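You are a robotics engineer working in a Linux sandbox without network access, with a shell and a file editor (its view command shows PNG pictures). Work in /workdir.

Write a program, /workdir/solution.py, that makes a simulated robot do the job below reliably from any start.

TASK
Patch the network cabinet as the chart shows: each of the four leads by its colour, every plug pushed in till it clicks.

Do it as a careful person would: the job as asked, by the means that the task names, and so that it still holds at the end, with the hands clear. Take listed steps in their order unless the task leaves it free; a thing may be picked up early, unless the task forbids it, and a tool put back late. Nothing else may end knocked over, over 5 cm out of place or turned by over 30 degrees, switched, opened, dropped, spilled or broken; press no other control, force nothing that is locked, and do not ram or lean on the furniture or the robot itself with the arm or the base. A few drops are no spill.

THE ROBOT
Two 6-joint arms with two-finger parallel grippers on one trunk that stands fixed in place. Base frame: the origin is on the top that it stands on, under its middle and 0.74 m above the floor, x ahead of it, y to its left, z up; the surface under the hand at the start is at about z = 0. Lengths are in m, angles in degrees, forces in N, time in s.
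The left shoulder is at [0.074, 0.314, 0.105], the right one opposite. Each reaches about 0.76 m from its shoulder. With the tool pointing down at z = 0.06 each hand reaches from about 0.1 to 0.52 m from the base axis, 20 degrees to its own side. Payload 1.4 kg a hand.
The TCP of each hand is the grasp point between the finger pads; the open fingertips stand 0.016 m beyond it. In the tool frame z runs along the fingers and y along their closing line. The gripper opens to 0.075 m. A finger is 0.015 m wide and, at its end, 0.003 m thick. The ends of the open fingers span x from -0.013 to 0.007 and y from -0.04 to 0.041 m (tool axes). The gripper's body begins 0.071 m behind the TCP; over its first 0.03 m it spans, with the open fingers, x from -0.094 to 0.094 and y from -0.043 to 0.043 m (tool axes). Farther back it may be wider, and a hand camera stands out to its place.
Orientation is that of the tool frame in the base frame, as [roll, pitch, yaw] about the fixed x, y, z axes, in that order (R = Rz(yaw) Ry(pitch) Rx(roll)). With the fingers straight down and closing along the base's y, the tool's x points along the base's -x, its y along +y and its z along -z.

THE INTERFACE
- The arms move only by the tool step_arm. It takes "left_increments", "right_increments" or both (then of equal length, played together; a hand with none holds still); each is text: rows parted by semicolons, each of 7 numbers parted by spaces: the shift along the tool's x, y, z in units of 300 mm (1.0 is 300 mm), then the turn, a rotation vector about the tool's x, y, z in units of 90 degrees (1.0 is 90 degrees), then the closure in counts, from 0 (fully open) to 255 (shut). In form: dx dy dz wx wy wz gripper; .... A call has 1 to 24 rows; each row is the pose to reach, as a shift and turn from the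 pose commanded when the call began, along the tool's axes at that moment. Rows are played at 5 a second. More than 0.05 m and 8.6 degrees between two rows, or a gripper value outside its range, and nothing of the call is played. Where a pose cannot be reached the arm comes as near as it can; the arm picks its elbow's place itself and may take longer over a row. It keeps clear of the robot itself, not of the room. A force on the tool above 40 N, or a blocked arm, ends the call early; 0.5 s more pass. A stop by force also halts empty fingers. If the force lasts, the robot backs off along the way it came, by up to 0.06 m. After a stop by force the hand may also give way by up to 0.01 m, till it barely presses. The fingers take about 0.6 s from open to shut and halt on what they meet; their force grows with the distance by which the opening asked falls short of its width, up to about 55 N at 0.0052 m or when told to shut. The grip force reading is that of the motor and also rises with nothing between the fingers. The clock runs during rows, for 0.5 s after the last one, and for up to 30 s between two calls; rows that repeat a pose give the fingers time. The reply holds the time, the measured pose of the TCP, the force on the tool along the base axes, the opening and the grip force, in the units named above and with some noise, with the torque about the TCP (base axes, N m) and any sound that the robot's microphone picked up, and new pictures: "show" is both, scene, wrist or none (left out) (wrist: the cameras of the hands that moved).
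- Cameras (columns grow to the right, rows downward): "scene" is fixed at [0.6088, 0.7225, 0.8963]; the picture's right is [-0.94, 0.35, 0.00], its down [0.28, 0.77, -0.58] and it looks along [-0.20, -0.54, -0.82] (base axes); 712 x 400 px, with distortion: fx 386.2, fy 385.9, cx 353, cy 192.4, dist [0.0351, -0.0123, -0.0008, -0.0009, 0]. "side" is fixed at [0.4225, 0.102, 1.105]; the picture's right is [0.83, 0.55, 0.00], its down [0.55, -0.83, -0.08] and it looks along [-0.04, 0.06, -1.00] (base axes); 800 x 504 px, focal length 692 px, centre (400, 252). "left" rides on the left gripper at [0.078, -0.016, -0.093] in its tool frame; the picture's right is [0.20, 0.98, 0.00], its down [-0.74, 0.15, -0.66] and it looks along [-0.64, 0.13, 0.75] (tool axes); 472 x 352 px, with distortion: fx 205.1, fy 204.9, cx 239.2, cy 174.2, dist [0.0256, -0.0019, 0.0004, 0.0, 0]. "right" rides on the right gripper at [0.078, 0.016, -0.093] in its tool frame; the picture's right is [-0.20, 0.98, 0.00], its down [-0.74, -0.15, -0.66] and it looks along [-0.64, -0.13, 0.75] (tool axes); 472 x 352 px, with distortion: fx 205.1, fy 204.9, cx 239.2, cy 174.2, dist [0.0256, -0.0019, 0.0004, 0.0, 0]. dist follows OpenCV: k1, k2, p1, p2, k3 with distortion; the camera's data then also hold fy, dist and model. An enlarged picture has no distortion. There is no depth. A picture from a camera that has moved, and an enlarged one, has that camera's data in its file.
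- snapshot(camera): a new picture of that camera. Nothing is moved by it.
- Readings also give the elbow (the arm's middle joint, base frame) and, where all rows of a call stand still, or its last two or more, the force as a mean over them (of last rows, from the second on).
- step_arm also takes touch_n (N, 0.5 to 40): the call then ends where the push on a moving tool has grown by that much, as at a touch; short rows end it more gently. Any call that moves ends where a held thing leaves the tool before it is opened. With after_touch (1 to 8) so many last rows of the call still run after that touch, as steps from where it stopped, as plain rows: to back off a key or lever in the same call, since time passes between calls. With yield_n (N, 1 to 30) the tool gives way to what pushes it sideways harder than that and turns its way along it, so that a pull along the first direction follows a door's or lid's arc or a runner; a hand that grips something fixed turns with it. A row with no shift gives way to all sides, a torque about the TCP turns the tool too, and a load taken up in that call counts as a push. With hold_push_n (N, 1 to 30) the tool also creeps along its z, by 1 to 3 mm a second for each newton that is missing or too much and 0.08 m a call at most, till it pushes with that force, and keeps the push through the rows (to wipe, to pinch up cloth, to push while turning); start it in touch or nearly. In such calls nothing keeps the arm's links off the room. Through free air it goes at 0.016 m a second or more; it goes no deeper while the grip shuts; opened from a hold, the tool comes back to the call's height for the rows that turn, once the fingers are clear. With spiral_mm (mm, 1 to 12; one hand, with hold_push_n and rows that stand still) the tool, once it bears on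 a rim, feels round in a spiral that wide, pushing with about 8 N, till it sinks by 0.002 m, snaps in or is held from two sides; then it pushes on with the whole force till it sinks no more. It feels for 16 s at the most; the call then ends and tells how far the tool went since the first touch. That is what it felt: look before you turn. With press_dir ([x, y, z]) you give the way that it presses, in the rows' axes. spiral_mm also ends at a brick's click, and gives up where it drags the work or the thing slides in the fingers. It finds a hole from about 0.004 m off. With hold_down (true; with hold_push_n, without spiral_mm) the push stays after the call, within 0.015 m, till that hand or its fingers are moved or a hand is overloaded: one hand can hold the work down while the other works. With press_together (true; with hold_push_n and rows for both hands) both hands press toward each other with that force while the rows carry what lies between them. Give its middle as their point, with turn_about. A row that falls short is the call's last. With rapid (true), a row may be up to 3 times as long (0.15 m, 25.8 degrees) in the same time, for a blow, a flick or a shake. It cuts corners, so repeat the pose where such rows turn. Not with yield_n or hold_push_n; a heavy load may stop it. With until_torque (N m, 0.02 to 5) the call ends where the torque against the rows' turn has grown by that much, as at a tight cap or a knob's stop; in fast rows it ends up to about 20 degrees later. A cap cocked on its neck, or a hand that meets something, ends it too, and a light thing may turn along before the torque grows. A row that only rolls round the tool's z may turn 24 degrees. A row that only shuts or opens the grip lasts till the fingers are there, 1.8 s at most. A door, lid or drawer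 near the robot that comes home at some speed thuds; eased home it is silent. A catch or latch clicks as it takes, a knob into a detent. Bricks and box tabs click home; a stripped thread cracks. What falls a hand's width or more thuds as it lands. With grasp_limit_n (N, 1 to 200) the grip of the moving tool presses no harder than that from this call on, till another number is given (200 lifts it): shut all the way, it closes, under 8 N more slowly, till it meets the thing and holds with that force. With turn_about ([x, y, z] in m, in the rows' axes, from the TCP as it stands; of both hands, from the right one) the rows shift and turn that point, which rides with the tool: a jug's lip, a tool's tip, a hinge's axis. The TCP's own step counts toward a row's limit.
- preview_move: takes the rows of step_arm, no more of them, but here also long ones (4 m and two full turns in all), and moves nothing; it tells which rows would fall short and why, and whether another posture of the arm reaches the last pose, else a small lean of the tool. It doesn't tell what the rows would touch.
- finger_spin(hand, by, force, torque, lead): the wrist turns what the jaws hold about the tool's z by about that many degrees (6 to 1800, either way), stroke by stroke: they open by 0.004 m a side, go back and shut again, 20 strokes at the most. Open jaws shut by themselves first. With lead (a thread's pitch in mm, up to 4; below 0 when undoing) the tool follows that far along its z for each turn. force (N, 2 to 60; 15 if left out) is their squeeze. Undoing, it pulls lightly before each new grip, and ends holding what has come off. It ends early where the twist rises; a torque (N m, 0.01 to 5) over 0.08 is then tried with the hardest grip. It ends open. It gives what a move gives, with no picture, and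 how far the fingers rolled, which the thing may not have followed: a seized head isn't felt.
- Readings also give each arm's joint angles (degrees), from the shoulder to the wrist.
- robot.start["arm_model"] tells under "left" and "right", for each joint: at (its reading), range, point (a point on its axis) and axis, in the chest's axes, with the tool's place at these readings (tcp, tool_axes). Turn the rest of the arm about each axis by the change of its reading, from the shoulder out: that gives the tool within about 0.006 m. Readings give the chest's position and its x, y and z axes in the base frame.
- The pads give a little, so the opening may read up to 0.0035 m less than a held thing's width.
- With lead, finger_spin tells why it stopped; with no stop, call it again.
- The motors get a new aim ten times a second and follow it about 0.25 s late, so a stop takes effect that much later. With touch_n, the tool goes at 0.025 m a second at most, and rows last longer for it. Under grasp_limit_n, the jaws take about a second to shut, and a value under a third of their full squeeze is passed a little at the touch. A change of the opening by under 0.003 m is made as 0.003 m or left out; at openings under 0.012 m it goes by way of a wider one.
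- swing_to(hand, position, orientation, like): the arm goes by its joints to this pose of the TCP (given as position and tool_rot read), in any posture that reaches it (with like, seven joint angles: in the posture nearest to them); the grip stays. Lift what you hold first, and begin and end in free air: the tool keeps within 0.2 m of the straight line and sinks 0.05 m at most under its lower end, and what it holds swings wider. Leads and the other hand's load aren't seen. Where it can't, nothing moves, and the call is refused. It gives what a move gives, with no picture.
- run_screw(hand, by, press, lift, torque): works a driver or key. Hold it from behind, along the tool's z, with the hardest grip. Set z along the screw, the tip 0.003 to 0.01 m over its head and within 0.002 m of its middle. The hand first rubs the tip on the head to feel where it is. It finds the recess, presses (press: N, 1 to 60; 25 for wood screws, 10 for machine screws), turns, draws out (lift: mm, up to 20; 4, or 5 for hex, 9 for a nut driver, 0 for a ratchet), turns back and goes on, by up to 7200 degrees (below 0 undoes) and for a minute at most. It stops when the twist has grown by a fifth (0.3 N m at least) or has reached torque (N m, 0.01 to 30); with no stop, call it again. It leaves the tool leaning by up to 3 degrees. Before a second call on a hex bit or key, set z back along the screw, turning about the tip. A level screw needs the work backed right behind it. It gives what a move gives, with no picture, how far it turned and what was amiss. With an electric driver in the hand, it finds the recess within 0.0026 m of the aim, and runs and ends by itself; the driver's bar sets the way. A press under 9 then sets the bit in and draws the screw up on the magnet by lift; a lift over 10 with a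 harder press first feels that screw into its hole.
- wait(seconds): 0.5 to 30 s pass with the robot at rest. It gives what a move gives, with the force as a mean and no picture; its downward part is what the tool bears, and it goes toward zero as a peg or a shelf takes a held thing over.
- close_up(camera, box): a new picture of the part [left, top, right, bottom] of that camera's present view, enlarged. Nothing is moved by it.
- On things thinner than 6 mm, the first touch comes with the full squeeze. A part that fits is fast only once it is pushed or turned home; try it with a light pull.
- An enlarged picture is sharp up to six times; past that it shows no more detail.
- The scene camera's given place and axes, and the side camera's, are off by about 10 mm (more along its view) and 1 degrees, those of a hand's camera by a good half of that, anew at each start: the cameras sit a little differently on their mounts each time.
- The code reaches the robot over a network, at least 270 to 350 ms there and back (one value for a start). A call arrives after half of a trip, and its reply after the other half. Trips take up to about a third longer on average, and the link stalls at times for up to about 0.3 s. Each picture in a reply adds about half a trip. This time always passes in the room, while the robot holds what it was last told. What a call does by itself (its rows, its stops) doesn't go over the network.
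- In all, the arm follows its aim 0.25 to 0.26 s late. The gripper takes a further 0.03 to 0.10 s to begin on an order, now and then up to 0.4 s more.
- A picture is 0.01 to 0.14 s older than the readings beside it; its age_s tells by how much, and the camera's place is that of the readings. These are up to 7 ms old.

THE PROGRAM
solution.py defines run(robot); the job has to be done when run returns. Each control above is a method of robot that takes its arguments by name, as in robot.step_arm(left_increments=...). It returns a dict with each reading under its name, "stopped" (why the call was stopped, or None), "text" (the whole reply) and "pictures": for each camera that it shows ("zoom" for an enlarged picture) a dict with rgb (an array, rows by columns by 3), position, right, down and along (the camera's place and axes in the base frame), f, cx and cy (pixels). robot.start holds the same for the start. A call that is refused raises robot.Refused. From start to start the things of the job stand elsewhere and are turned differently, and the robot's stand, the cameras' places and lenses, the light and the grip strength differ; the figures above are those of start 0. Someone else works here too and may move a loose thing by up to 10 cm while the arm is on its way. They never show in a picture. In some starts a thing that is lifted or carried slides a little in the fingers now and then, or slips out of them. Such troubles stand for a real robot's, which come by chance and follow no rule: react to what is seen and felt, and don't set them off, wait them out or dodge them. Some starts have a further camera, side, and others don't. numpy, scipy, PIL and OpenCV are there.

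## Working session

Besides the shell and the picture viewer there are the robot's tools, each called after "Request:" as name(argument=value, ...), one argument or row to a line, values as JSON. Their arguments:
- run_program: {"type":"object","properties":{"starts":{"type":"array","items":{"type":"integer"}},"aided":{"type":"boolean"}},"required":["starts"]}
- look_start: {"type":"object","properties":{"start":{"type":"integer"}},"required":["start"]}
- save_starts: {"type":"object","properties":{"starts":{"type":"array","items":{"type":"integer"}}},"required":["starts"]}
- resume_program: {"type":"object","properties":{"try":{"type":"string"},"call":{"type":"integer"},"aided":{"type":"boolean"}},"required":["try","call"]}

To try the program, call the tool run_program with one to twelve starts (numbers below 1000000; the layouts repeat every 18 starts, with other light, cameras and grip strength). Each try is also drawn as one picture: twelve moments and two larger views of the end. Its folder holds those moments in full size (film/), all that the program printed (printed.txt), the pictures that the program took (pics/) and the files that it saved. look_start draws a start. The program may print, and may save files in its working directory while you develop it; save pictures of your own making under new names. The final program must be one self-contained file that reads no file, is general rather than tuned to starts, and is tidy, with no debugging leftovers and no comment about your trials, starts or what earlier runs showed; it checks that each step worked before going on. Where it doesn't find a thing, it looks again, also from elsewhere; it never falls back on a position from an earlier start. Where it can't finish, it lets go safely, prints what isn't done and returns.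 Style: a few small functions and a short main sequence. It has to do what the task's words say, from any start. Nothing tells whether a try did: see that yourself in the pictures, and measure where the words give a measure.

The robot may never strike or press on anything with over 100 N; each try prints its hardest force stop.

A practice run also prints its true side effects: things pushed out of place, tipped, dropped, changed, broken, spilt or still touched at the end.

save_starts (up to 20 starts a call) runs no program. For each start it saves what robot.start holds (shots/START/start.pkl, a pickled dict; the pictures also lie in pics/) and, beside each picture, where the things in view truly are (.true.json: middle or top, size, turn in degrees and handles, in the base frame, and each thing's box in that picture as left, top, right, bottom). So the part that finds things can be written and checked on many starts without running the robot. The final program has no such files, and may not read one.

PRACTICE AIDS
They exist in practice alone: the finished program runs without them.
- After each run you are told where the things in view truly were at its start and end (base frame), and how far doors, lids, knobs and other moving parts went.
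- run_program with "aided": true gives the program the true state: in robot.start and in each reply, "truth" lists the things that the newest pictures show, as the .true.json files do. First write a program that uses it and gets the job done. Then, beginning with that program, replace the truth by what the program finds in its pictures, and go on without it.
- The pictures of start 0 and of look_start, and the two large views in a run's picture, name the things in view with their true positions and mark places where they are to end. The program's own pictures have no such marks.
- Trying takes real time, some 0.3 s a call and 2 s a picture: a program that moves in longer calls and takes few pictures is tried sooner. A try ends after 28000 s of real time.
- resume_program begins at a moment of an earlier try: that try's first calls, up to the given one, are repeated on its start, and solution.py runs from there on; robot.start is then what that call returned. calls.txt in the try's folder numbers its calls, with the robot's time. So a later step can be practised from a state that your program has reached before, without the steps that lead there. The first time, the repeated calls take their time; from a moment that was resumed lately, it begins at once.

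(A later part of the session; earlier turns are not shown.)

```bash
cd /workdir; cat src/c_cabinet.py src/d_calibrate.py src/e_plug.py
```

```text
# ------------------------------------------------------------------ seeing the cabinet

FACE = 42  # height of the boxes' tops
TRAY, SWITCH, PANEL, SUPPLY = (-150, 150, -95, 95), (-120, 120, -78, -14), (-137, 53, 18, 82), (66, 138, 18, 82)
SOCKETS = {'UPLINK': (-90, -40), '1': (-35, -40), '2': (20, -40), 'POWER': (85, -40), 'LINE IN': (-112, 45),
           'LIVING': (-66, 45), 'BEDROOM': (-20, 45), 'WALL PAD': (26, 45), 'DC OUT': (100, 45)}
ROUND = ('POWER', 'DC OUT')


def socket_place(name):
    return np.array([*SOCKETS[name], FACE], float)


def balanced(view):
    """The picture with the table's grey brought to (1, 1, 1)."""
    rgb = view.rgb.astype(np.float32)
    light = rgb.min(axis=2)
    grey = (light > .6 * np.percentile(light, 90)) & (light > .75 * rgb.max(axis=2))
    return rgb / (np.median(rgb[grey], axis=0) if grey.any() else 200)


def blueness(rgb):
    red, green, blue = np.moveaxis(rgb, -1, 0)
    return np.clip(np.minimum(blue - red, 2 * (blue - green)) / (blue + red + .1) / .25 - .2, 0, 1)


def inside(points, box, margin=0):
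    x, y = points[..., 0], points[..., 1]
    return (x > box[0] - margin) & (x < box[1] + margin) & (y > box[2] - margin) & (y < box[3] + margin)


def guess_cabinet(view):
    """Where the pattern of the three boxes fits the picture best, as (score, the cabinet's frame)."""
    step, rgb = 5, balanced(view)
    points = grid(Pose((*SHOULDER[view.hand.side][:2] + (250, 0), FACE)), 400, 450, step)
    blue = view.sample(blueness(rgb), points)
    dark = view.sample(np.clip(1.6 - 2 * rgb.max(axis=2), 0, 1) * (1 - blueness(rgb)), points)
    white = view.sample(np.clip(4 * rgb.min(axis=2) - 2.6, 0, 1), points)
    best = (0, None)
    for yaw in range(-180, 0, 4):
        spots = upright(0, 0, yaw).local(grid(Pose(), 180, 180, step))
        switch, panel, supply = (inside(spots, box).astype(np.float32) for box in (SWITCH, PANEL, SUPPLY))
        around = inside(spots, (-150, 150, -125, 100)) & ~inside(spots, (-125, 125, -100, -10))
        score = (cv2.filter2D(blue, -1, (switch - 1.5 * around).astype(np.float32)) + .3 * cv2.filter2D(white, -1, panel)
                 + .3 * cv2.filter2D(dark, -1, supply)) / switch.sum()
        row, column = np.unravel_index(score.argmax(), score.shape)
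        if score.max() > best[0]:
            best = (score.max(), upright(*points[row, column, :2], yaw))
    return best


def socket_contrast(view, points, step, is_round):
    """For each of a grid's points: how much darker a socket there is than its rim, in the mean and on its worst side."""
    grey = view.sample(np.log(view.rgb.mean(axis=2, dtype=np.float32) + 20), points)
    x, y, _ = np.moveaxis(grid(Pose(), 9, 7, step), -1, 0)
    across = abs(x) - abs(y) - (0 if is_round else 2)
    out = np.hypot(x, y) - 3.1 if is_round else np.maximum(abs(x) - 6.5, abs(y) - 4.5)
    edge = out * np.exp(-.5 * (out / max(.6, step)) ** 2)
    sides = []
    for part in ((across > 0) & (x > 0), (across > 0) & (x < 0), (across <= 0) & (y > 0), (across <= 0) & (y < 0)):
        rim, hole = np.maximum(edge * part, 0), np.maximum(-edge * part, 0)
        sides.append(cv2.filter2D(grey, -1, (rim / rim.sum() - hole / hole.sum()).astype(np.float32)))
    seen = cv2.erode(view.shows(points).astype(np.uint8), np.ones(x.shape, np.uint8))
    return np.mean(sides, axis=0) * seen, np.min(sides, axis=0) * seen


def peak(score):
    """Row and column of a map's highest point, between the samples."""
    row, column = np.unravel_index(score[1:-1, 1:-1].argmax(), np.subtract(score.shape, 2))
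    lines = score[row:row + 3, column + 1], score[row + 1, column:column + 3]
    return np.array([row, column]) + 1 + [np.clip((a - c) / min(2 * (a - 2 * b + c), -1e-9), -1, 1) for a, b, c in lines]


def find_socket(view, cabinet, name, radius, shift=(0, 0, 0)):
    """The pixel of a socket's middle, looked for within `radius` of where it should be, or None."""
    step = .25
    frame = Pose(cabinet(socket_place(name) + shift), cabinet.R)
    points = grid(frame, radius + 9, radius + 9, step)
    mean, worst = socket_contrast(view, points, step, name in ROUND)
    near = np.linalg.norm(points - frame.p, axis=-1) < radius
    spot = peak(np.where(near, mean + worst, 0))
    row, column = np.round(spot).astype(int)
    if worst[row, column] < max(.04, .35 * mean[row, column]) or not near[row - 1:row + 2, column - 1:column + 2].all():
        return None
    spot = peak(mean[row - 3:row + 4, column - 3:column + 4]) + (row - 3, column - 3)
    return view.project(points[0, 0] + step * frame.R[:, :2] @ spot[::-1])


def find_sockets(view, cabinet, search):
    """Pixels of the sockets by name; the whole pattern may lie up to `search` from where it should."""
    points = grid(cabinet @ Pose(FACE * Z), 150 + search, 80 + search, 1)
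    maps = [np.clip(socket_contrast(view, points, 1, kind)[1], 0, .25) for kind in (False, True)]
    maps = [cv2.GaussianBlur(cv2.dilate(each, np.ones((5, 5), np.uint8)), (0, 0), 1.5) for each in maps]
    places, best = np.array([socket_place(name) - FACE * Z for name in SOCKETS]), (-1, None)
    for yaw in np.linspace(-.25, .25, 9) * search:
        for scale in 1 + np.linspace(-.003, .003, 7) * search:
            for squeeze in 1 + np.linspace(-.003, .003, 3) * search:
                moved = np.round(places * (scale, scale * squeeze, 0) @ rotation(yaw * Z).T).astype(int)
                total = sum(maps[name in ROUND][80 + v:81 + v + 2 * search, 150 + u:151 + u + 2 * search]
                            for name, (u, v, _) in zip(SOCKETS, moved))
                if total.max() > best[0]:
                    row, column = np.unravel_index(total.argmax(), total.shape)
                    best = (total.max(), moved + (column - search, row - search, 0) - places)
    found = {name: find_socket(view, cabinet, name, 5, shift) for name, shift in zip(SOCKETS, best[1])}
    return {name: pixel for name, pixel in found.items() if pixel is not None}


def socket_errors(view, cabinet, sockets, pose):
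    places = cabinet([socket_place(name) for name in sockets])
    return (view.project(places, pose) - list(sockets.values())).ravel()


def agreeing(view, cabinet, sockets):
    """Those of the found sockets that fit one pose of the camera, and the cabinet's frame as they show it."""
    while len(sockets) >= 5:
        def misfit(x):
            return np.r_[socket_errors(view, cabinet, sockets, view.pose @ Pose(x[:3], rotation(x[3:]))), x / np.repeat([60, 10], 3)]
        fit = least_squares(misfit, np.zeros(6))
        errors = np.linalg.norm(fit.fun[:-6].reshape(-1, 2), axis=1)
        if errors.max() < .5 + view.f / 1000:
            return sockets, view.pose @ (view.pose @ Pose(fit.x[:3], rotation(fit.x[3:]))).inverse() @ cabinet
        sockets = {name: pixel for (name, pixel), error in zip(sockets.items(), errors) if error < errors.max()}
    return {}, None


def match_sockets(view, cabinet, search):
    """The pixels of five or more sockets by name, or nothing."""
    for radius in (search, 4):
        sockets, cabinet = agreeing(view, cabinet, find_sockets(view, cabinet, radius)) if cabinet else ({}, None)
    return sockets
# ------------------------------------------------------------------ calibration

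def fingertip(views, point):
    """The pixel of the finger's end near a point of the tool, from views with the same opening."""
    size, fine = 30, 4
    near = views[0].project(point, views[0].hand.mount)
    bright = np.max([view.rgb.max(axis=2) for view in views], axis=0)
    patch = cv2.getRectSubPix(bright, (2 * size + 1,) * 2, tuple(near), patchType=cv2.CV_32F)
    patch = cv2.resize(patch, None, fx=fine, fy=fine, interpolation=cv2.INTER_CUBIC)
    dark, light = np.percentile(patch, [3, 70])
    parts = cv2.connectedComponents((patch < .55 * dark + .45 * light).astype(np.uint8))[1]
    rows, columns = np.nonzero(parts == np.bincount(parts[-1], parts[-1] > 0).argmax())
    end = rows < rows.min() + 4 * fine
    return near + (np.array([columns[end].mean(), rows[end].mean()]) + .5) / fine - .5 - size


def fingertips(views):
    """Points of the tool and their pixels: the ends of the open fingers and of the shut ones."""
    opened, shut = [view for view in views if view.gap > 72], [view for view in views if view.gap < 3]
    seen = [(opened, (2.8, -40.5, 14.5)), (opened, (2.8, 40.5, 14.5)), (shut, (2.8, 0, 14.5))]
    return [(point, fingertip(group, point)) for group, point in seen if group]


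def calibrate(hand, cabinet, sightings, tips=()):
    """Fits the joints' offsets, the camera's seat, the arm's seat and the cabinet's place to the sockets and fingertips seen.

    Gives the cabinet's frame and the largest error, in pixels, that is left at a fingertip.
    """
    spread = np.r_[1, 1, 1, 4, 1.5, 3, 8, 8, 8, .6, .6, .6, .6, .6, 8, 100, 100, 100, np.full(6 * len(sightings), .2)]
    shoulder = Pose(SHOULDER[hand.side])

    def adopt(x):
        hand.offsets, hand.mount = x[:6], hand.given_mount @ Pose(x[6:9], rotation(x[9:12]))
        hand.base = shoulder @ Pose(x[14] * Z, rotation((*x[12:14], 0))) @ shoulder.inverse()
        for (view, _), play in zip(sightings, x[18:].reshape(-1, 6)):
            view.play = play
            view.place()
        return cabinet @ upright(*x[15:18])

    def misfit(x):
        frame = adopt(x)
        errors = [hand.views[0].project(point, hand.mount) - pixel for point, pixel in tips]
        errors += [socket_errors(view, frame, sockets, view.pose) for view, sockets in sightings]
        return np.r_[np.concatenate(errors) / .2, x / spread]

    rough = least_squares(misfit, np.zeros(len(spread)), loss='soft_l1')
    fit = least_squares(misfit, rough.x, loss='cauchy', f_scale=2)
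    return adopt(fit.x), .2 * abs(fit.fun[:2 * len(tips)]).max(initial=0)


def correct(view, cabinet, sockets):
    """Corrects a view's pose for the play in the joints, by the sockets that it shows."""
    def misfit(play):
        pose = view.hand.tool_at(view.q + play) @ view.hand.mount
        return np.r_[socket_errors(view, cabinet, sockets, pose) / (.1 + view.f / 2000), play / .3]

    view.play = least_squares(misfit, np.zeros(6), loss='soft_l1').x
    view.place()


# ------------------------------------------------------------------ the chart

COLOURS = ('yellow', 'green', 'red', 'black')
BOARD = Pose(R=rotation(62 * X))  # the chart's face; the chart's frame is at the middle of its lower edge


def on_chart(points):
    """Where the chart draws these points of the cabinet, in the chart's frame."""
    return BOARD(np.asarray(points, float) * (1.3, 1.3, 0) + (0, 129, 0))


def colour_map(view, colour):
    """How much each pixel is of a lead's colour, from 0 to 1."""
    red, green, blue = np.moveaxis(balanced(view), -1, 0)
    top = np.maximum(np.maximum(red, green), blue)
    if colour == 'black':
        return np.clip((.37 - top - np.maximum(blue - red - .04, 0)) / .14, 0, 1)
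    lead = {'yellow': np.minimum(red, green) - blue - 2 * np.maximum(abs(red - green) - .2 * top, 0),
            'green': 1.4 * (green - np.maximum(red, blue)), 'red': red - 1.3 * np.maximum(green, blue) + .15 * top}[colour]
    return np.clip((lead / (top + .15) - .15) / .22, 0, 1)


def find_chart(views, cabinet):
    """The chart's frame, from the blue and the dark field of its drawing, and how well they fit."""
    spots = grid(Pose(), 150, 96, 12).reshape(-1, 3)
    weights = np.array([inside(spots, SWITCH) - .7 * ~inside(spots, SWITCH, 4), .6 * inside(spots, SUPPLY) - .3 * (
        inside(spots, SUPPLY, 16) & ~inside(spots, SUPPLY, 4))])
    maps = []
    for view in views:
        free = ~view.gripper() & ~view.covered([cabinet(block(*TRAY, 0, FACE))])
        blue, dark = blueness(balanced(view)), np.clip(2.1 - 4 * balanced(view).max(axis=2), 0, 1)
        maps.append([cv2.GaussianBlur(each * free, (0, 0), 1.5) for each in (blue, dark * (1 - blue))])

    def best_of(places):
        points = np.array([(cabinet @ upright(*place))(on_chart(spots)) for place in places])
        scores = sum(view.sample(each, points) @ weight for view, pair in zip(views, maps) for each, weight in zip(pair, weights))
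        return places[scores.argmax()], scores.max() / inside(spots, SWITCH).sum()

    place, score = best_of(np.mgrid[-300:301:20, 90:370:15, -45:46:7.5].reshape(3, -1).T)
    place, score = best_of(place + np.mgrid[-18:19:3, -15:16:3, -7.5:8:1.5].reshape(3, -1).T)
    return cabinet @ upright(*place), score


def read_chart(views, chart):
    """The sockets that the chart joins for each colour, as (back row, front row), or None where it is not plain."""
    dot = (np.linalg.norm(grid(Pose(), 6, 6, 1), axis=-1) <= 6).astype(np.float32)
    plan = {}
    for colour in COLOURS:
        shades = [(view, colour_map(view, colour) * ~view.gripper()) for view in views]
        for row in (1, -1):
            names = [name for name in SOCKETS if SOCKETS[name][1] * row > 0 and (name in ROUND) == (colour == 'black')]
            spots = {name: chart(on_chart(grid(Pose(socket_place(name)), 24, 28, 1))) for name in names}
            scores = sorted((max(cv2.filter2D(view.sample(shade, spots[name]), -1, dot / dot.sum())[6:-6, 6:-6].max()
                                 for view, shade in shades), name) for name in names)
            if len(names) > 1 and scores[-1][0] < max(.4, 1.25 * scores[-2][0]):
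                return None
            plan[colour] = (*plan.get(colour, ()), scores[-1][1])
    return plan if len(set(sum(plan.values(), ()))) == 8 else None


# ------------------------------------------------------------------ seeing a plug
# A plug's frame is at the middle of its body, with x toward the nose and y across its width.

def ring(x, radius):
    return np.array([(x, radius * np.cos(a), radius * np.sin(a)) for a in np.radians(np.arange(0, 360, 30))])


CABLE = np.vstack([ring(-23, 3), ring(-45, 12)])  # where the cable may run


def plug_parts(colour, rolled=False):
    """Corners of a plug's body, of the sleeve behind it and of its nose."""
    half, bevel = ((14, 6, 6), 1.4) if colour == 'black' else ((14, 7, 6), .8)
    body = np.vstack([block(-1, 1, -1, 1, -1, 1) * (half + bevel * (axis - 1)) for axis in (X, Y, Z)])
    nose = np.vstack([block(14, 25.5, -6, 6, -4, 4), block(27, 27, -6, 6, -2.5, 2.5)])
    pin = np.vstack([ring(14, 2.6), ring(22.5, 2.6), ring(24, 1.5)])
    parts = body, np.vstack([ring(-14, 4), ring(-24, 2.8)]), pin if colour == 'black' else nose
    return [part[:, [0, 2, 1]] if rolled else part for part in parts]


def outside(corners, pixels):
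    """How far the pixels lie outside the convex outline of the corners; below 0 they are inside."""
    hull = corners[cv2.convexHull(corners.astype(np.float32), returnPoints=False).ravel()]
    normals = (np.roll(hull, -1, axis=0) - hull)[:, ::-1] * (1, -1)
    normals /= np.linalg.norm(normals, axis=1, keepdims=True) + 1e-9
    return (pixels @ normals.T - (hull * normals).sum(axis=1)).max(axis=1)


class Patch:
    """The pixels of a view around a plug, with how much each is of the lead's colour."""

    def __init__(self, view, shade, hidden, parts, plug, blur):
        self.view, self.parts = view, parts
        scale = view.f / max(view.pose.local(plug.p)[2], 50)
        self.blur = max(blur * scale, .7)
        step = max(int(self.blur), 1)
        corners = view.project(plug(np.vstack(parts)))
        low, high = (np.clip(edge, 0, view.size).astype(int) for edge in (corners.min(0) - 12 * scale, corners.max(0) + 12 * scale))
        pixels = np.mgrid[low[0]:high[0]:step, low[1]:high[1]:step].reshape(2, -1).T
        body, sleeve = (outside(view.project(plug(part)), pixels) for part in parts[:2])
        cable = outside(view.project(plug(CABLE)), pixels)
        keep = (np.minimum(body, sleeve) < 2 * scale + 2 * self.blur) & (cable > self.blur) & ~hidden[pixels[:, 1], pixels[:, 0]]
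        self.pixels = pixels[keep]
        seen, free = (cv2.GaussianBlur(each.astype(np.float32), (0, 0), self.blur) for each in (shade * ~hidden, ~hidden))
        self.shade = (seen / (free + 1e-6))[self.pixels[:, 1], self.pixels[:, 0]]
        self.area = (step / scale) ** 2

    def misfit(self, plug):
        """For each pixel, by how much its colour differs from that of a plug at this pose; weighted by its area."""
        body, sleeve, nose = (.5 - .5 * np.tanh(.85 * outside(self.view.project(plug(part)), self.pixels) / self.blur)
                              for part in self.parts)
        in_front = np.clip(plug.local(self.view.pose.p)[0] - 14, 0, 1)
        return (np.maximum(body, sleeve) * (1 - in_front * nose) - self.shade) * self.area ** .5


def fit_plug(sights, parts, plug, spread, blurs=(4, 2, 1, .4), also=lambda plug: []):
    """Fits a plug's pose to (view, colour map, hidden mask) triples; `spread` is how unsure its shifts and turns are.

    Gives the pose, the area that the colour does not match, and the area seen.
    """
    x, spread = np.zeros(6), np.asarray(spread, float)

    def moved(x):
        return plug @ Pose(x[:3] * spread[:3], rotation(x[3:] * spread[3:]))

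    for blur in blurs:
        patches = [Patch(*sight, parts, moved(x), blur) for sight in sights]
        x = least_squares(lambda x: np.concatenate([*(patch.misfit(moved(x)) for patch in patches), .5 * x, also(moved(x))]),
                          x, ftol=1e-3, max_nfev=15).x
    return (moved(x), sum((patch.misfit(moved(x)) ** 2).sum() for patch in patches),
            sum(len(patch.pixels) * patch.area for patch in patches))


def grown(mask, radius):
    return cv2.distanceTransform((~mask).astype(np.uint8), cv2.DIST_L2, 3) <= radius


def sight(view, colour, darkest=.5):
    """The view, its colour map, and the mask of where a plug is hidden by the fingers or by other leads."""
    rgb, shade = cv2.blur(balanced(view), (3, 3)), colour_map(view, colour)
    light = rgb.max(axis=2)
    others = np.max([colour_map(view, each) for each in COLOURS if each not in (colour, 'black')], axis=0) > .6
    if colour == 'black':
        gloss = cv2.getStructuringElement(cv2.MORPH_ELLIPSE, (13, 13) if view.f > 300 else (3, 3))
        shade = cv2.morphologyEx(np.clip((darkest - light - np.maximum(rgb[..., 2] - rgb[..., 0] - .04, 0)) / .16, 0, 1), cv2.MORPH_CLOSE, gloss)
    dark = view.gripper() & (light < .45) | (light < .17) & (colour != 'black')
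    return view, shade, view.gripper(False) | dark | grown(others & (shade < .5), 1 + view.f // 300)


def edge_strength(view, shades, point, across):
    """How sharp a step the picture has at the line from point - across to point + across."""
    line = view.project(np.linspace(point - across, point + across, 24))
    normal = unit(line[-1] - line[0])[::-1] * (1, -1) * view.f / 550
    pixels = (line + np.array([-3, -1, 1, 3])[:, None, None] * normal).astype(np.float32)
    a, b, c, d = cv2.remap(shades, pixels[..., 0], pixels[..., 1], cv2.INTER_LINEAR).mean(axis=1)
    return max(np.linalg.norm(c - b) - min(np.linalg.norm(b - a), np.linalg.norm(d - c)), 0)


def tilted_to_edges(view, plug, parts, span):
    """Turns the plug about its upper front edge until its upper rear edge and its nose's end fit; gives how well, and the pose."""
    body, _, nose = parts
    up = np.sign(plug.local(view.pose.p)[2])
    top, ahead = up * (body[:, 2].max() - .3), view.project(plug(X)) - view.project(plug.p)
    end = nose[(view.project(plug(nose * (1, 0, 1))) @ ahead).argmax()]
    edges = ((-13.7, 0, top), body[:, 1].max() - 2), (end * (1, 0, 1), max(abs(end[1]) - 1, 1))
    hinge, shades = Pose((13.7, 0, top)), np.log(view.rgb.astype(np.float32) + 15)
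    poses = [plug @ hinge @ Pose(R=rotation(turn * Y)) @ hinge.inverse() for turn in np.arange(-span, span + .1, .5)]
    strengths = np.array([[edge_strength(view, shades, pose(point), half * pose.R[:, 1]) for point, half in edges] for pose in poses])
    scores = cv2.GaussianBlur(np.tanh(strengths / .5) @ [[1], [.7]], (1, 0), 0, sigmaY=3)
    return scores.max(), poses[scores.argmax()]


def droop(pose):
    """The angle of a plug in the tool's frame, from the fingers' direction toward the camera's side."""
    return heading(pose.R[[2, 0], 0])


def fit_held(view, colour, parts):
    """The pose in the tool's frame of the plug between the fingers, or None."""
    sights, spread, fits = [sight(view, colour)], np.array([6, .5, 6, .7, .15, .7]), []

    def off_pads(plug):
        return [.3 * plug.local(view.tool(PADS))[2]]

    for angle in range(0, 113, 14):
        start = view.tool @ Pose(PADS, rotation((angle - 90) * Y)) @ Pose(7 * X)
        plug, wrong, area = fit_plug(sights, parts, start, spread, (4, 1.5, .5), off_pads)
        score, plug = tilted_to_edges(view, plug, parts, 9)
        fits.append((score - KW * wrong / (area + 1) - (off_pads(plug)[0] / KP) ** 2 - (area < 100), plug))
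        if DEBUG is not None: DEBUG.append((angle, droop(view.tool.inverse() @ plug), score, wrong / (area + 1), off_pads(plug)[0] / .3))
    plug = fit_plug(sights, parts, max(fits, key=lambda fit: fit[0])[1], spread, (1, .4), off_pads)[0]
    plug, wrong, area = fit_plug(sights, parts, tilted_to_edges(view, plug, parts, 5)[1], spread, (.6, .3), off_pads)
    return view.tool.inverse() @ plug if area > 100 and wrong < .04 * area else None
KW = 40; KP = 4
```

```bash
cd /workdir; cat src/f_room.py src/g_survey.py src/h_search.py
```

```text
# ------------------------------------------------------------------ moving about

BALLS = np.array([(-25, 0, -10, 10), (-55, 0, -30, 13), (-83, -30, -52, 15), (-83, 30, -52, 15), (-45, -25, -75, 25),
                  (-45, 25, -75, 25), (0, -25, -80, 20), (0, 25, -80, 20), (-35, 0, -120, 45), (50, 0, -100, 18),
                  (88, -12, -100, 18), (88, 12, -100, 18), (-44, 0, -166, 42)], float)  # the hand: centre and radius
STAND = ((-45, 45, -45, 45, 0, 60), (-30, 30, -30, 30, 0, 900), (20, 100, 260, 340, 0, 135), (20, 100, -340, -260, 0, 135))
CRUISE = 140  # the height at which the empty hand travels
LOW = 50  # a plug is carried as low as it can be from here up, so that the lead does not drag the other plug along


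def finger_edges(gap):
    """Points along the outer faces of the two fingers, in the tool's frame."""
    z = np.arange(14., -45, -3)
    rear, out = np.interp(z, (-50, -32, 16), (-90, -51, -5)), gap / 2 + np.interp(z, (-59, -12, 16), (27, 7.5, 3))
    return np.vstack([np.column_stack([6 + part * (rear - 6), sign * out, z]) for part in (0, .33, .67, 1) for sign in (1, -1)])


class Cell:
    """The working arm and what is known of the things around it."""

    def __init__(self, hand, cabinet):
        self.hand, self.cabinet, self.chart, self.view = hand, cabinet, None, None
        self.plugged, self.last_seen, self.failed = {}, {}, []

    @property
    def front(self):
        """The heading from the cabinet's back to its front."""
        return heading(-self.cabinet.R[:, 1])

    def homeward(self, point):
        """The heading from a point to the shoulder."""
        return heading(SHOULDER[self.hand.side] - point)

    def socket(self, name):
        return self.cabinet(socket_place(name))

    def sockets_with(self, colour):
        return [self.socket(name) for name, each in self.plugged.items() if each == colour]

    def boxes(self):
        """The things on the table to keep clear of, each as a frame and the limits of a box in it."""
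        boxes = [(Pose(), limits) for limits in STAND]
        walls = (-150, 150, -95, -92), (-150, 150, 92, 95), (-150, -147, -95, 95), (147, 150, -95, 95)
        boxes += [(self.cabinet, (*wall, 0, 25)) for wall in walls] + [(self.cabinet, (*box, 0, FACE)) for box in (SWITCH, PANEL, SUPPLY)]
        boxes += [(self.cabinet @ Pose(socket_place(name)), (-7, 7, -6, 6, 0, 50)) for name in self.plugged]
        return boxes + ([(self.chart @ BOARD, (-225, 225, 0, 315, -150, 8))] if self.chart else [])

    def room(self, points):
        """How far these points are from the nearest thing on the table."""
        gaps = []
        for frame, limits in self.boxes():
            local = frame.local(points)
            gaps.append(np.linalg.norm(np.maximum(np.maximum(limits[::2] - local, local - limits[1::2]), 0), axis=-1))
        return np.min(gaps, axis=0)

    def clearance(self, path):
        """The least room around the hand, but for its fingertips, and the wrist along a list of joint angles."""
        frames = [forward(self.hand.side, q + self.hand.offsets) for q in path]
        points = self.hand.base([[*tool(BALLS[:, :3]), wrist((-74, 0, 0))] for tool, wrist in frames])
        return (np.minimum(self.room(points), points[..., 2]) - np.r_[BALLS[:, 3], 40]).min()

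    def allows(self, pose, room=2):
        return self.hand.margin(pose) > 1.5 and self.clearance([self.hand.joints(pose)]) > room

    def raised(self, pose, height, inward=0):
        """The pose lifted to a height and drawn toward the shoulder, leaning outward as far as the arm needs."""
        out = unit((pose.p - SHOULDER[self.hand.side]) * (1, 1, 0))
        place = pose.p + max(height - pose.p[2], 0) * Z - inward * out
        for lean in (0, 5, -5, 10, -10, 15, 20, 25, 30, 40, 50):
            lifted = Pose(place, rotation(lean * np.cross(out, Z)) @ pose.R)
            if self.hand.margin(lifted) > 1:
                return lifted
        return None

    def routes(self, goal, lowest):
        """Lists of joint angles up, across and down to the goal; in the later ones the arm is drawn in, or has less room."""
        hand, start, narrow = self.hand, self.hand.target, []
        enough = min(20, self.clearance([hand.q, hand.joints(goal)]) - 1)
        for first, last in ((0, 0), (0, 70), (70, 0), (70, 70), (70, 150), (150, 70), (150, 150), (230, 230)):
            for height in range(lowest, CRUISE + 16, 15):
                stops = start, *(self.raised(pose, height, inward) for pose, inward in ((start, 0), (start, first), (goal, last), (goal, 0))), goal
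                stops = [hand.joints(stop) for stop in stops if stop]
                legs = [by_joints(hand.side, a, b, 25) if abs(a - b).max() > .05 else [] for a, b in zip(stops, stops[1:])]
                if self.room([hand.tool_at(q)(hand.load) for q in sum(legs[1:-1], stops[1:2])]).min() > 12:
                    path = sum(legs, []) or stops[-1:]
                    room = self.clearance(path)
                    if room > enough:
                        yield path
                        break
                    narrow += [(room, path)] * bool(room > min(0, enough - 1))
        yield from (path for _, path in sorted(narrow, key=lambda each: -each[0])[:2])

    def route(self, poses, lowest=CRUISE):
        """A way to the first of these poses from which the arm can go on through the others, or None."""
        then = [self.hand.joints(pose) for pose in poses[1:]]
        return next((way for way in islice(self.routes(poses[0], lowest), 5) if self.hand.reaches(way + then)), None)

    def travel(self, goal, lowest=CRUISE):
        hand = self.hand
        if hand.adrift:
            hand.swing(hand.joints(hand.pose + 5 * Z))
        way = self.route([goal], lowest)
        if not way:
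            raise Trouble('the way is blocked')
        if not hand.follow(way) or hand.pose.apart(goal)[0] > 25:
            raise Trouble('the arm was stopped on its way')
        hand.sag = np.clip(hand.aim.p[2] - hand.reading.p[2], 0, 12) * Z


# ------------------------------------------------------------------ the first look

STUDY = ((0, (0, -70, 150), 0, 10), (0, (-110, -60, 130), -45, 15), (0, (-120, 0, 120), -85, 5), (0, (0, -10, 130), 0, 35),
         (0, (110, -60, 130), 45, 15), (255, (120, 0, 120), 85, 5), (255, (70, 10, 110), -30, 5), (255, (-70, 10, 110), 30, 5),
         (255, (0, -30, 120), 0, 20), (255, (0, 20, 110), 0, -15))  # poses over the cabinet: closure, place, turn and lean


def go_by_joints(hand, q):
    if not hand.follow(by_joints(hand.side, hand.q, np.asarray(q, float))):
        raise Trouble('the arm was stopped on its way')


def lookout(hand, point, lowest=0):
    """Joint angles, with the arm drawn in, at which the camera has a point in the free half of its picture."""
    def miss(q):
        tool = hand.tool_at(q)
        local = (tool @ hand.mount).local(point)
        return abs(local[1] / local[2] + .36) + max(lowest - tool.p[2], 0)

    swivel = np.clip(heading(point - SHOULDER[hand.side]), -140, 140)
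    return min((np.array([swivel, -25, elbow, 86, 90, 0]) for elbow in range(64, 116, 2)), key=miss)


def draw_in(hand):
    """Shuts the fingers and lifts the hand from its start to near the shoulder."""
    hand.grip(0)
    swivel = hand.q[0] + np.sign(SHOULDER[hand.side][1]) * 6
    go_by_joints(hand, (swivel, -20, 105, 85, 90, 0))
    go_by_joints(hand, (swivel, -25, 88, 86, 90, 0))


def sight_cabinet(hand, point):
    """Looks toward a point and then at what seems to be the cabinet; gives its frame, the view and its sockets."""
    go_by_joints(hand, lookout(hand, point))
    score, cabinet = guess_cabinet(hand.look())
    if score > .5:
        go_by_joints(hand, lookout(hand, cabinet.p))
        view = hand.look(cabinet.p + FACE * Z, 1.5)
        cabinet = guess_cabinet(view)[1]
        sockets = match_sockets(view, cabinet, 30)
        if len(sockets) >= 7:
            return cabinet, view, sockets
    return None


def choose_hand(hands):
    """The hand whose arm faces the cabinet, and its sighting of the cabinet. The other arm turns aside."""
    for inward, far in ((15, 300), (-20, 230), (40, 230), (-20, 380), (45, 380)):
        for hand in hands:
            sighting = sight_cabinet(hand, upright(*SHOULDER[hand.side][:2], -inward * np.sign(SHOULDER[hand.side][1]))(far * X))
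            if sighting:
                main, other = sorted(hands, key=lambda each: abs(sighting[0].local(SHOULDER[each.side])[0]))
                sighting = sighting if main is hand else sight_cabinet(main, sighting[0].p)
            if sighting:
                go_by_joints(other, (60 * np.sign(SHOULDER[other.side][1]), -25, 88, 86, 90, 0))
                return main, sighting
    raise Trouble('the cabinet is not to be seen')


def study_chart(cell):
    """Finds the chart and reads it."""
    hand, views, middle = cell.hand, [], cell.cabinet((-50, 280, 110))
    for aside in (0, -90, 90):
        go_by_joints(hand, lookout(hand, middle + cell.cabinet.R @ (aside, 0, 30)))
        views.append(hand.look(middle, 1.4))
        cell.chart, score = find_chart(views, cell.cabinet)
        plan = score > .4 * len(views) and read_chart(views, cell.chart)
        if plan:
            return plan
    raise Trouble('the chart cannot be read')


def measure_arm(cell, sightings):
    """Looks at the sockets and the fingertips from many sides and calibrates the arm by them."""
    hand = cell.hand
    for shift in ((0, 0, 0), (25, -20, 10), (-25, -35, 5)):
        for closure, place, turn, lean in STUDY:
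            pose = cell.raised(Pose(cell.cabinet(np.add(place, shift)), tool_axes(cell.front + turn, lean)), 0)
            if pose and cell.allows(pose, 15) and cell.route([pose], place[2]):
                hand.closure = closure
                cell.travel(pose, place[2])
                view = hand.look()
                sightings.append((view, match_sockets(view, cell.cabinet, 20)))
        sightings = [each for each in sightings if each[1]]
        cell.cabinet, error = calibrate(hand, cell.cabinet, sightings, fingertips(hand.views))
        if len(sightings) >= 5 and error < 1.2:
            return
    raise Trouble('the arm could not be calibrated')


def survey(robot):
    """Gives the cell and the sockets for each lead."""
    hands = [Hand(robot, side) for side in SHOULDER]
    for hand in hands:
        draw_in(hand)
    hand, (cabinet, view, sockets) = choose_hand(hands)
    cell = Cell(hand, calibrate(hand, cabinet, [(view, sockets)])[0])
    plan = study_chart(cell)
    measure_arm(cell, [(view, sockets)])
    return cell, plan


# ------------------------------------------------------------------ finding a plug

def resting_place(cell, view, pixel):
    """Where a plug lies that is seen at this pixel: on one of the boxes, or else on the table."""
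    ray = view.ray(pixel)
    high, low = (view.pose.p + ray * (height - view.pose.p[2]) / min(ray[2], -.01) for height in (FACE + 6, 6))
    return high if any(inside(cell.cabinet.local(high), box) for box in (SWITCH, PANEL, SUPPLY)) else low


def table_sight(cell, view, colour):
    """The colour map of a view, and the mask of where a free plug would be hidden or could not be told from known things."""
    _, shade, hidden = sight(view, colour, .41)
    hidden |= view.covered([(cell.chart @ BOARD)(block(-225, 225, 0, 315, 0, 1)), *(block(*limits) for limits in STAND),
                            *(cell.cabinet(socket_place(name) + block(-8, 8, -7, 7, 0, 38)) for name in cell.plugged)])
    if colour == 'black':
        top, whole = (view.covered([cell.cabinet(block(*SUPPLY, low, FACE))]) for low in (FACE, 0))
        hidden |= grown(whole & ~top, view.f / 150)
    return shade, hidden


def plug_spots(cell, view, colour):
    """Places where the picture has a patch of the colour that is as thick as a plug or two, the likeliest first."""
    shade, hidden = table_sight(cell, view, colour)
    shade = shade * ~hidden
    depth = cv2.distanceTransform((cv2.resize(shade, None, fx=3, fy=3) > .5).astype(np.uint8), cv2.DIST_L2, 5) / 3
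    rated = []
    for row, column in np.argwhere((depth > 1) & (depth == cv2.dilate(depth, np.ones((9, 9))))):
        point = resting_place(cell, view, (np.array([column, row]) - 1) / 3)
        thickness = 2 * depth[row, column] * view.pose.local(point)[2] / view.f
        if 8 < thickness < 32 and np.linalg.norm(point - SHOULDER[view.hand.side]) < 700:
            around = view.sample(shade, point + ring(0, 26)[None] @ view.pose.R[:, [2, 0, 1]].T).mean()
            local = cell.cabinet.local(point)
            doubt = max(14 - thickness, 0) / 10 + around + inside(local, TRAY) + max(np.linalg.norm(local) - 350, 0) / 200
            rated += [(doubt, point)] if around < .45 else []
    return [point for _, point in sorted(rated, key=lambda each: each[0])]


def outline_matches(view, votes, parts, spot):
    """Poses near a spot at which a level plug's outline parts the pixels that vote for its colour from those against."""
    scale = view.f / view.pose.local(spot)[2]
    steps = np.mgrid[-64:65, -64:65][::-1].transpose(1, 2, 0)
    pixels = (view.project(spot) + scale * steps).astype(np.float32)
    votes = cv2.remap(cv2.GaussianBlur(votes, (0, 0), scale / 2), pixels[..., 0], pixels[..., 1], cv2.INTER_LINEAR)
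    yaws, scores = range(0, 360, 10), []
    for yaw in yaws:
        plug = upright(*spot[:2], yaw, spot[2])
        body, sleeve, nose, cable = (outside(view.project(plug(part)), pixels[32:-32, 32:-32].reshape(-1, 2)) / scale for part in (*parts, CABLE))
        solid = (np.minimum(body, sleeve) < 0) & ((nose > 0) | (plug.local(view.pose.p)[0] < 14))
        weights = np.where(solid, 1, -1 * ((np.minimum(body, sleeve) < 3) & (cable > 0) | (nose < 0)))
        scores.append(cv2.matchTemplate(votes, weights.reshape(65, 65).astype(np.float32), cv2.TM_CCORR) / abs(weights).sum())
    best = np.max(scores, axis=0)
    for row, column in np.argwhere((best > .42) & (best == cv2.dilate(best, np.ones((17, 17))))):
        if 0 < row < 64 and 0 < column < 64:
            yield best[row, column], pixels[32 + row, 32 + column], yaws[np.argmax(scores, axis=0)[row, column]]


def shine(view, plug):
    """How much a bright streak stands out along a plug's nose, up to .5."""
    light = view.sample(balanced(view).max(axis=2), grid(plug @ Pose((19, 0, 1)), 3, 6, .5))
    return min(np.median(light[6:-6].max(axis=0) - np.maximum(light[:10].min(axis=0), light[-10:].min(axis=0))), .5)


def lying_plugs(cell, view, colour, spot):
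    """The plugs of a colour that a close view shows around a spot."""
    shade, hidden = table_sight(cell, view, colour)
    scale, plugs = view.f / view.pose.local(spot)[2], []
    matches = outline_matches(view, ((2 * shade - 1) * ~hidden).astype(np.float32), plug_parts(colour), spot)
    for score, pixel, yaw in sorted(matches, key=lambda match: -match[0])[:4]:
        place = resting_place(cell, view, pixel)
        plug = upright(*place[:2], yaw, place[2])
        for blur, near in ((1.5, 4), (.5, 2)):
            own = view.covered([plug(part) for part in (*plug_parts(colour), CABLE)])
            neighbours = grown((shade > .5) & ~grown(own, near * scale), (near + .5) * scale)
            plug, wrong, area = min((fit_plug([(view, shade, hidden | neighbours)], plug_parts(colour, rolled), plug, (8, 8, 3, 12, 8, 15), (blur,),
                                              lambda plug: [min(plug.p[2] - 5, 0)]) for rolled in (False, True)[:1 + (colour != 'black')]),
                                    key=lambda fit: (fit[1] + 1) / (fit[2] + 1))
        if DEBUG is not None: DEBUG.append((score, wrong, area, plug, shine(view, plug), 0))
        if (area > 300 and wrong < .045 * area and (colour != 'black' or score + .4 * shine(view, plug) > .68)
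                and all(np.linalg.norm(plug.p - each.p) > 11 for each in plugs)):
            plugs.append(plug)
    return plugs
DEBUG = None


def plugs_in_sight(cell, colour, near=None):
    """The free plugs of a colour that the camera sees from here, one by one; with `near`, the nearest first."""
    hand, searched, found = cell.hand, [], []
    cell.view = view = hand.look()
    spots = plug_spots(cell, view, colour)
    for spot in spots if near is None else sorted([near + 10 * X, *spots], key=lambda spot: np.linalg.norm(spot - near)):
        if len(searched) < 5 and all(np.linalg.norm(spot - each) > 20 for each in searched):
            searched.append(spot)
            plugs = lying_plugs(cell, hand.look(spot, np.clip(np.linalg.norm(spot - view.pose.p) / 70, 2.4, 6)), colour, spot)
            for plug in sorted(plugs, key=lambda plug: np.linalg.norm(plug.p - (spot if near is None else near))):
                if all(np.linalg.norm(plug.p - each) > 11 for each in found):
                    found.append(plug.p)
                    yield plug


def litter(cell, own=None):
    """A function that tells what part of some points lay under leads, other than the plug `own`, at the last look."""
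    view = cell.view
    mask = np.max([colour_map(view, colour) for colour in COLOURS], axis=0) * ~view.gripper()
    if own:
        mask *= ~grown(view.covered([own(part) for part in (*plug_parts('red'), ring(-32, 4))]), 2)
    return lambda points: view.sample(mask, points).mean()


def viewpoints(cell, near):
    """Poses from which to look for a plug near a point: with the arm drawn in, and from over the table."""
    shoulder = SHOULDER[cell.hand.side] * (1, 1, 0)
    far = [upright(*shoulder[:2], cell.homeward(cell.cabinet.p) + turn)(-out * X) for turn in (-100, -45, 0, 45, 100) for out in (400, 230)]
    close = [cell.cabinet((u, v, 165)) for u in (-340, -220, -80, 80, 220, 340) for v in (-130, 20)]
    poses = [(np.linalg.norm(point - near), cell.hand.tool_at(lookout(cell.hand, point, CRUISE))) for point in far]
    poses += [(np.linalg.norm(point - near), cell.raised(Pose(point, tool_axes(cell.homeward(point), 10)), 0)) for point in close]
    return (pose for _, pose in sorted(poses, key=lambda each: each[0]) if pose and cell.allows(pose, 15) and cell.route([pose]))
```

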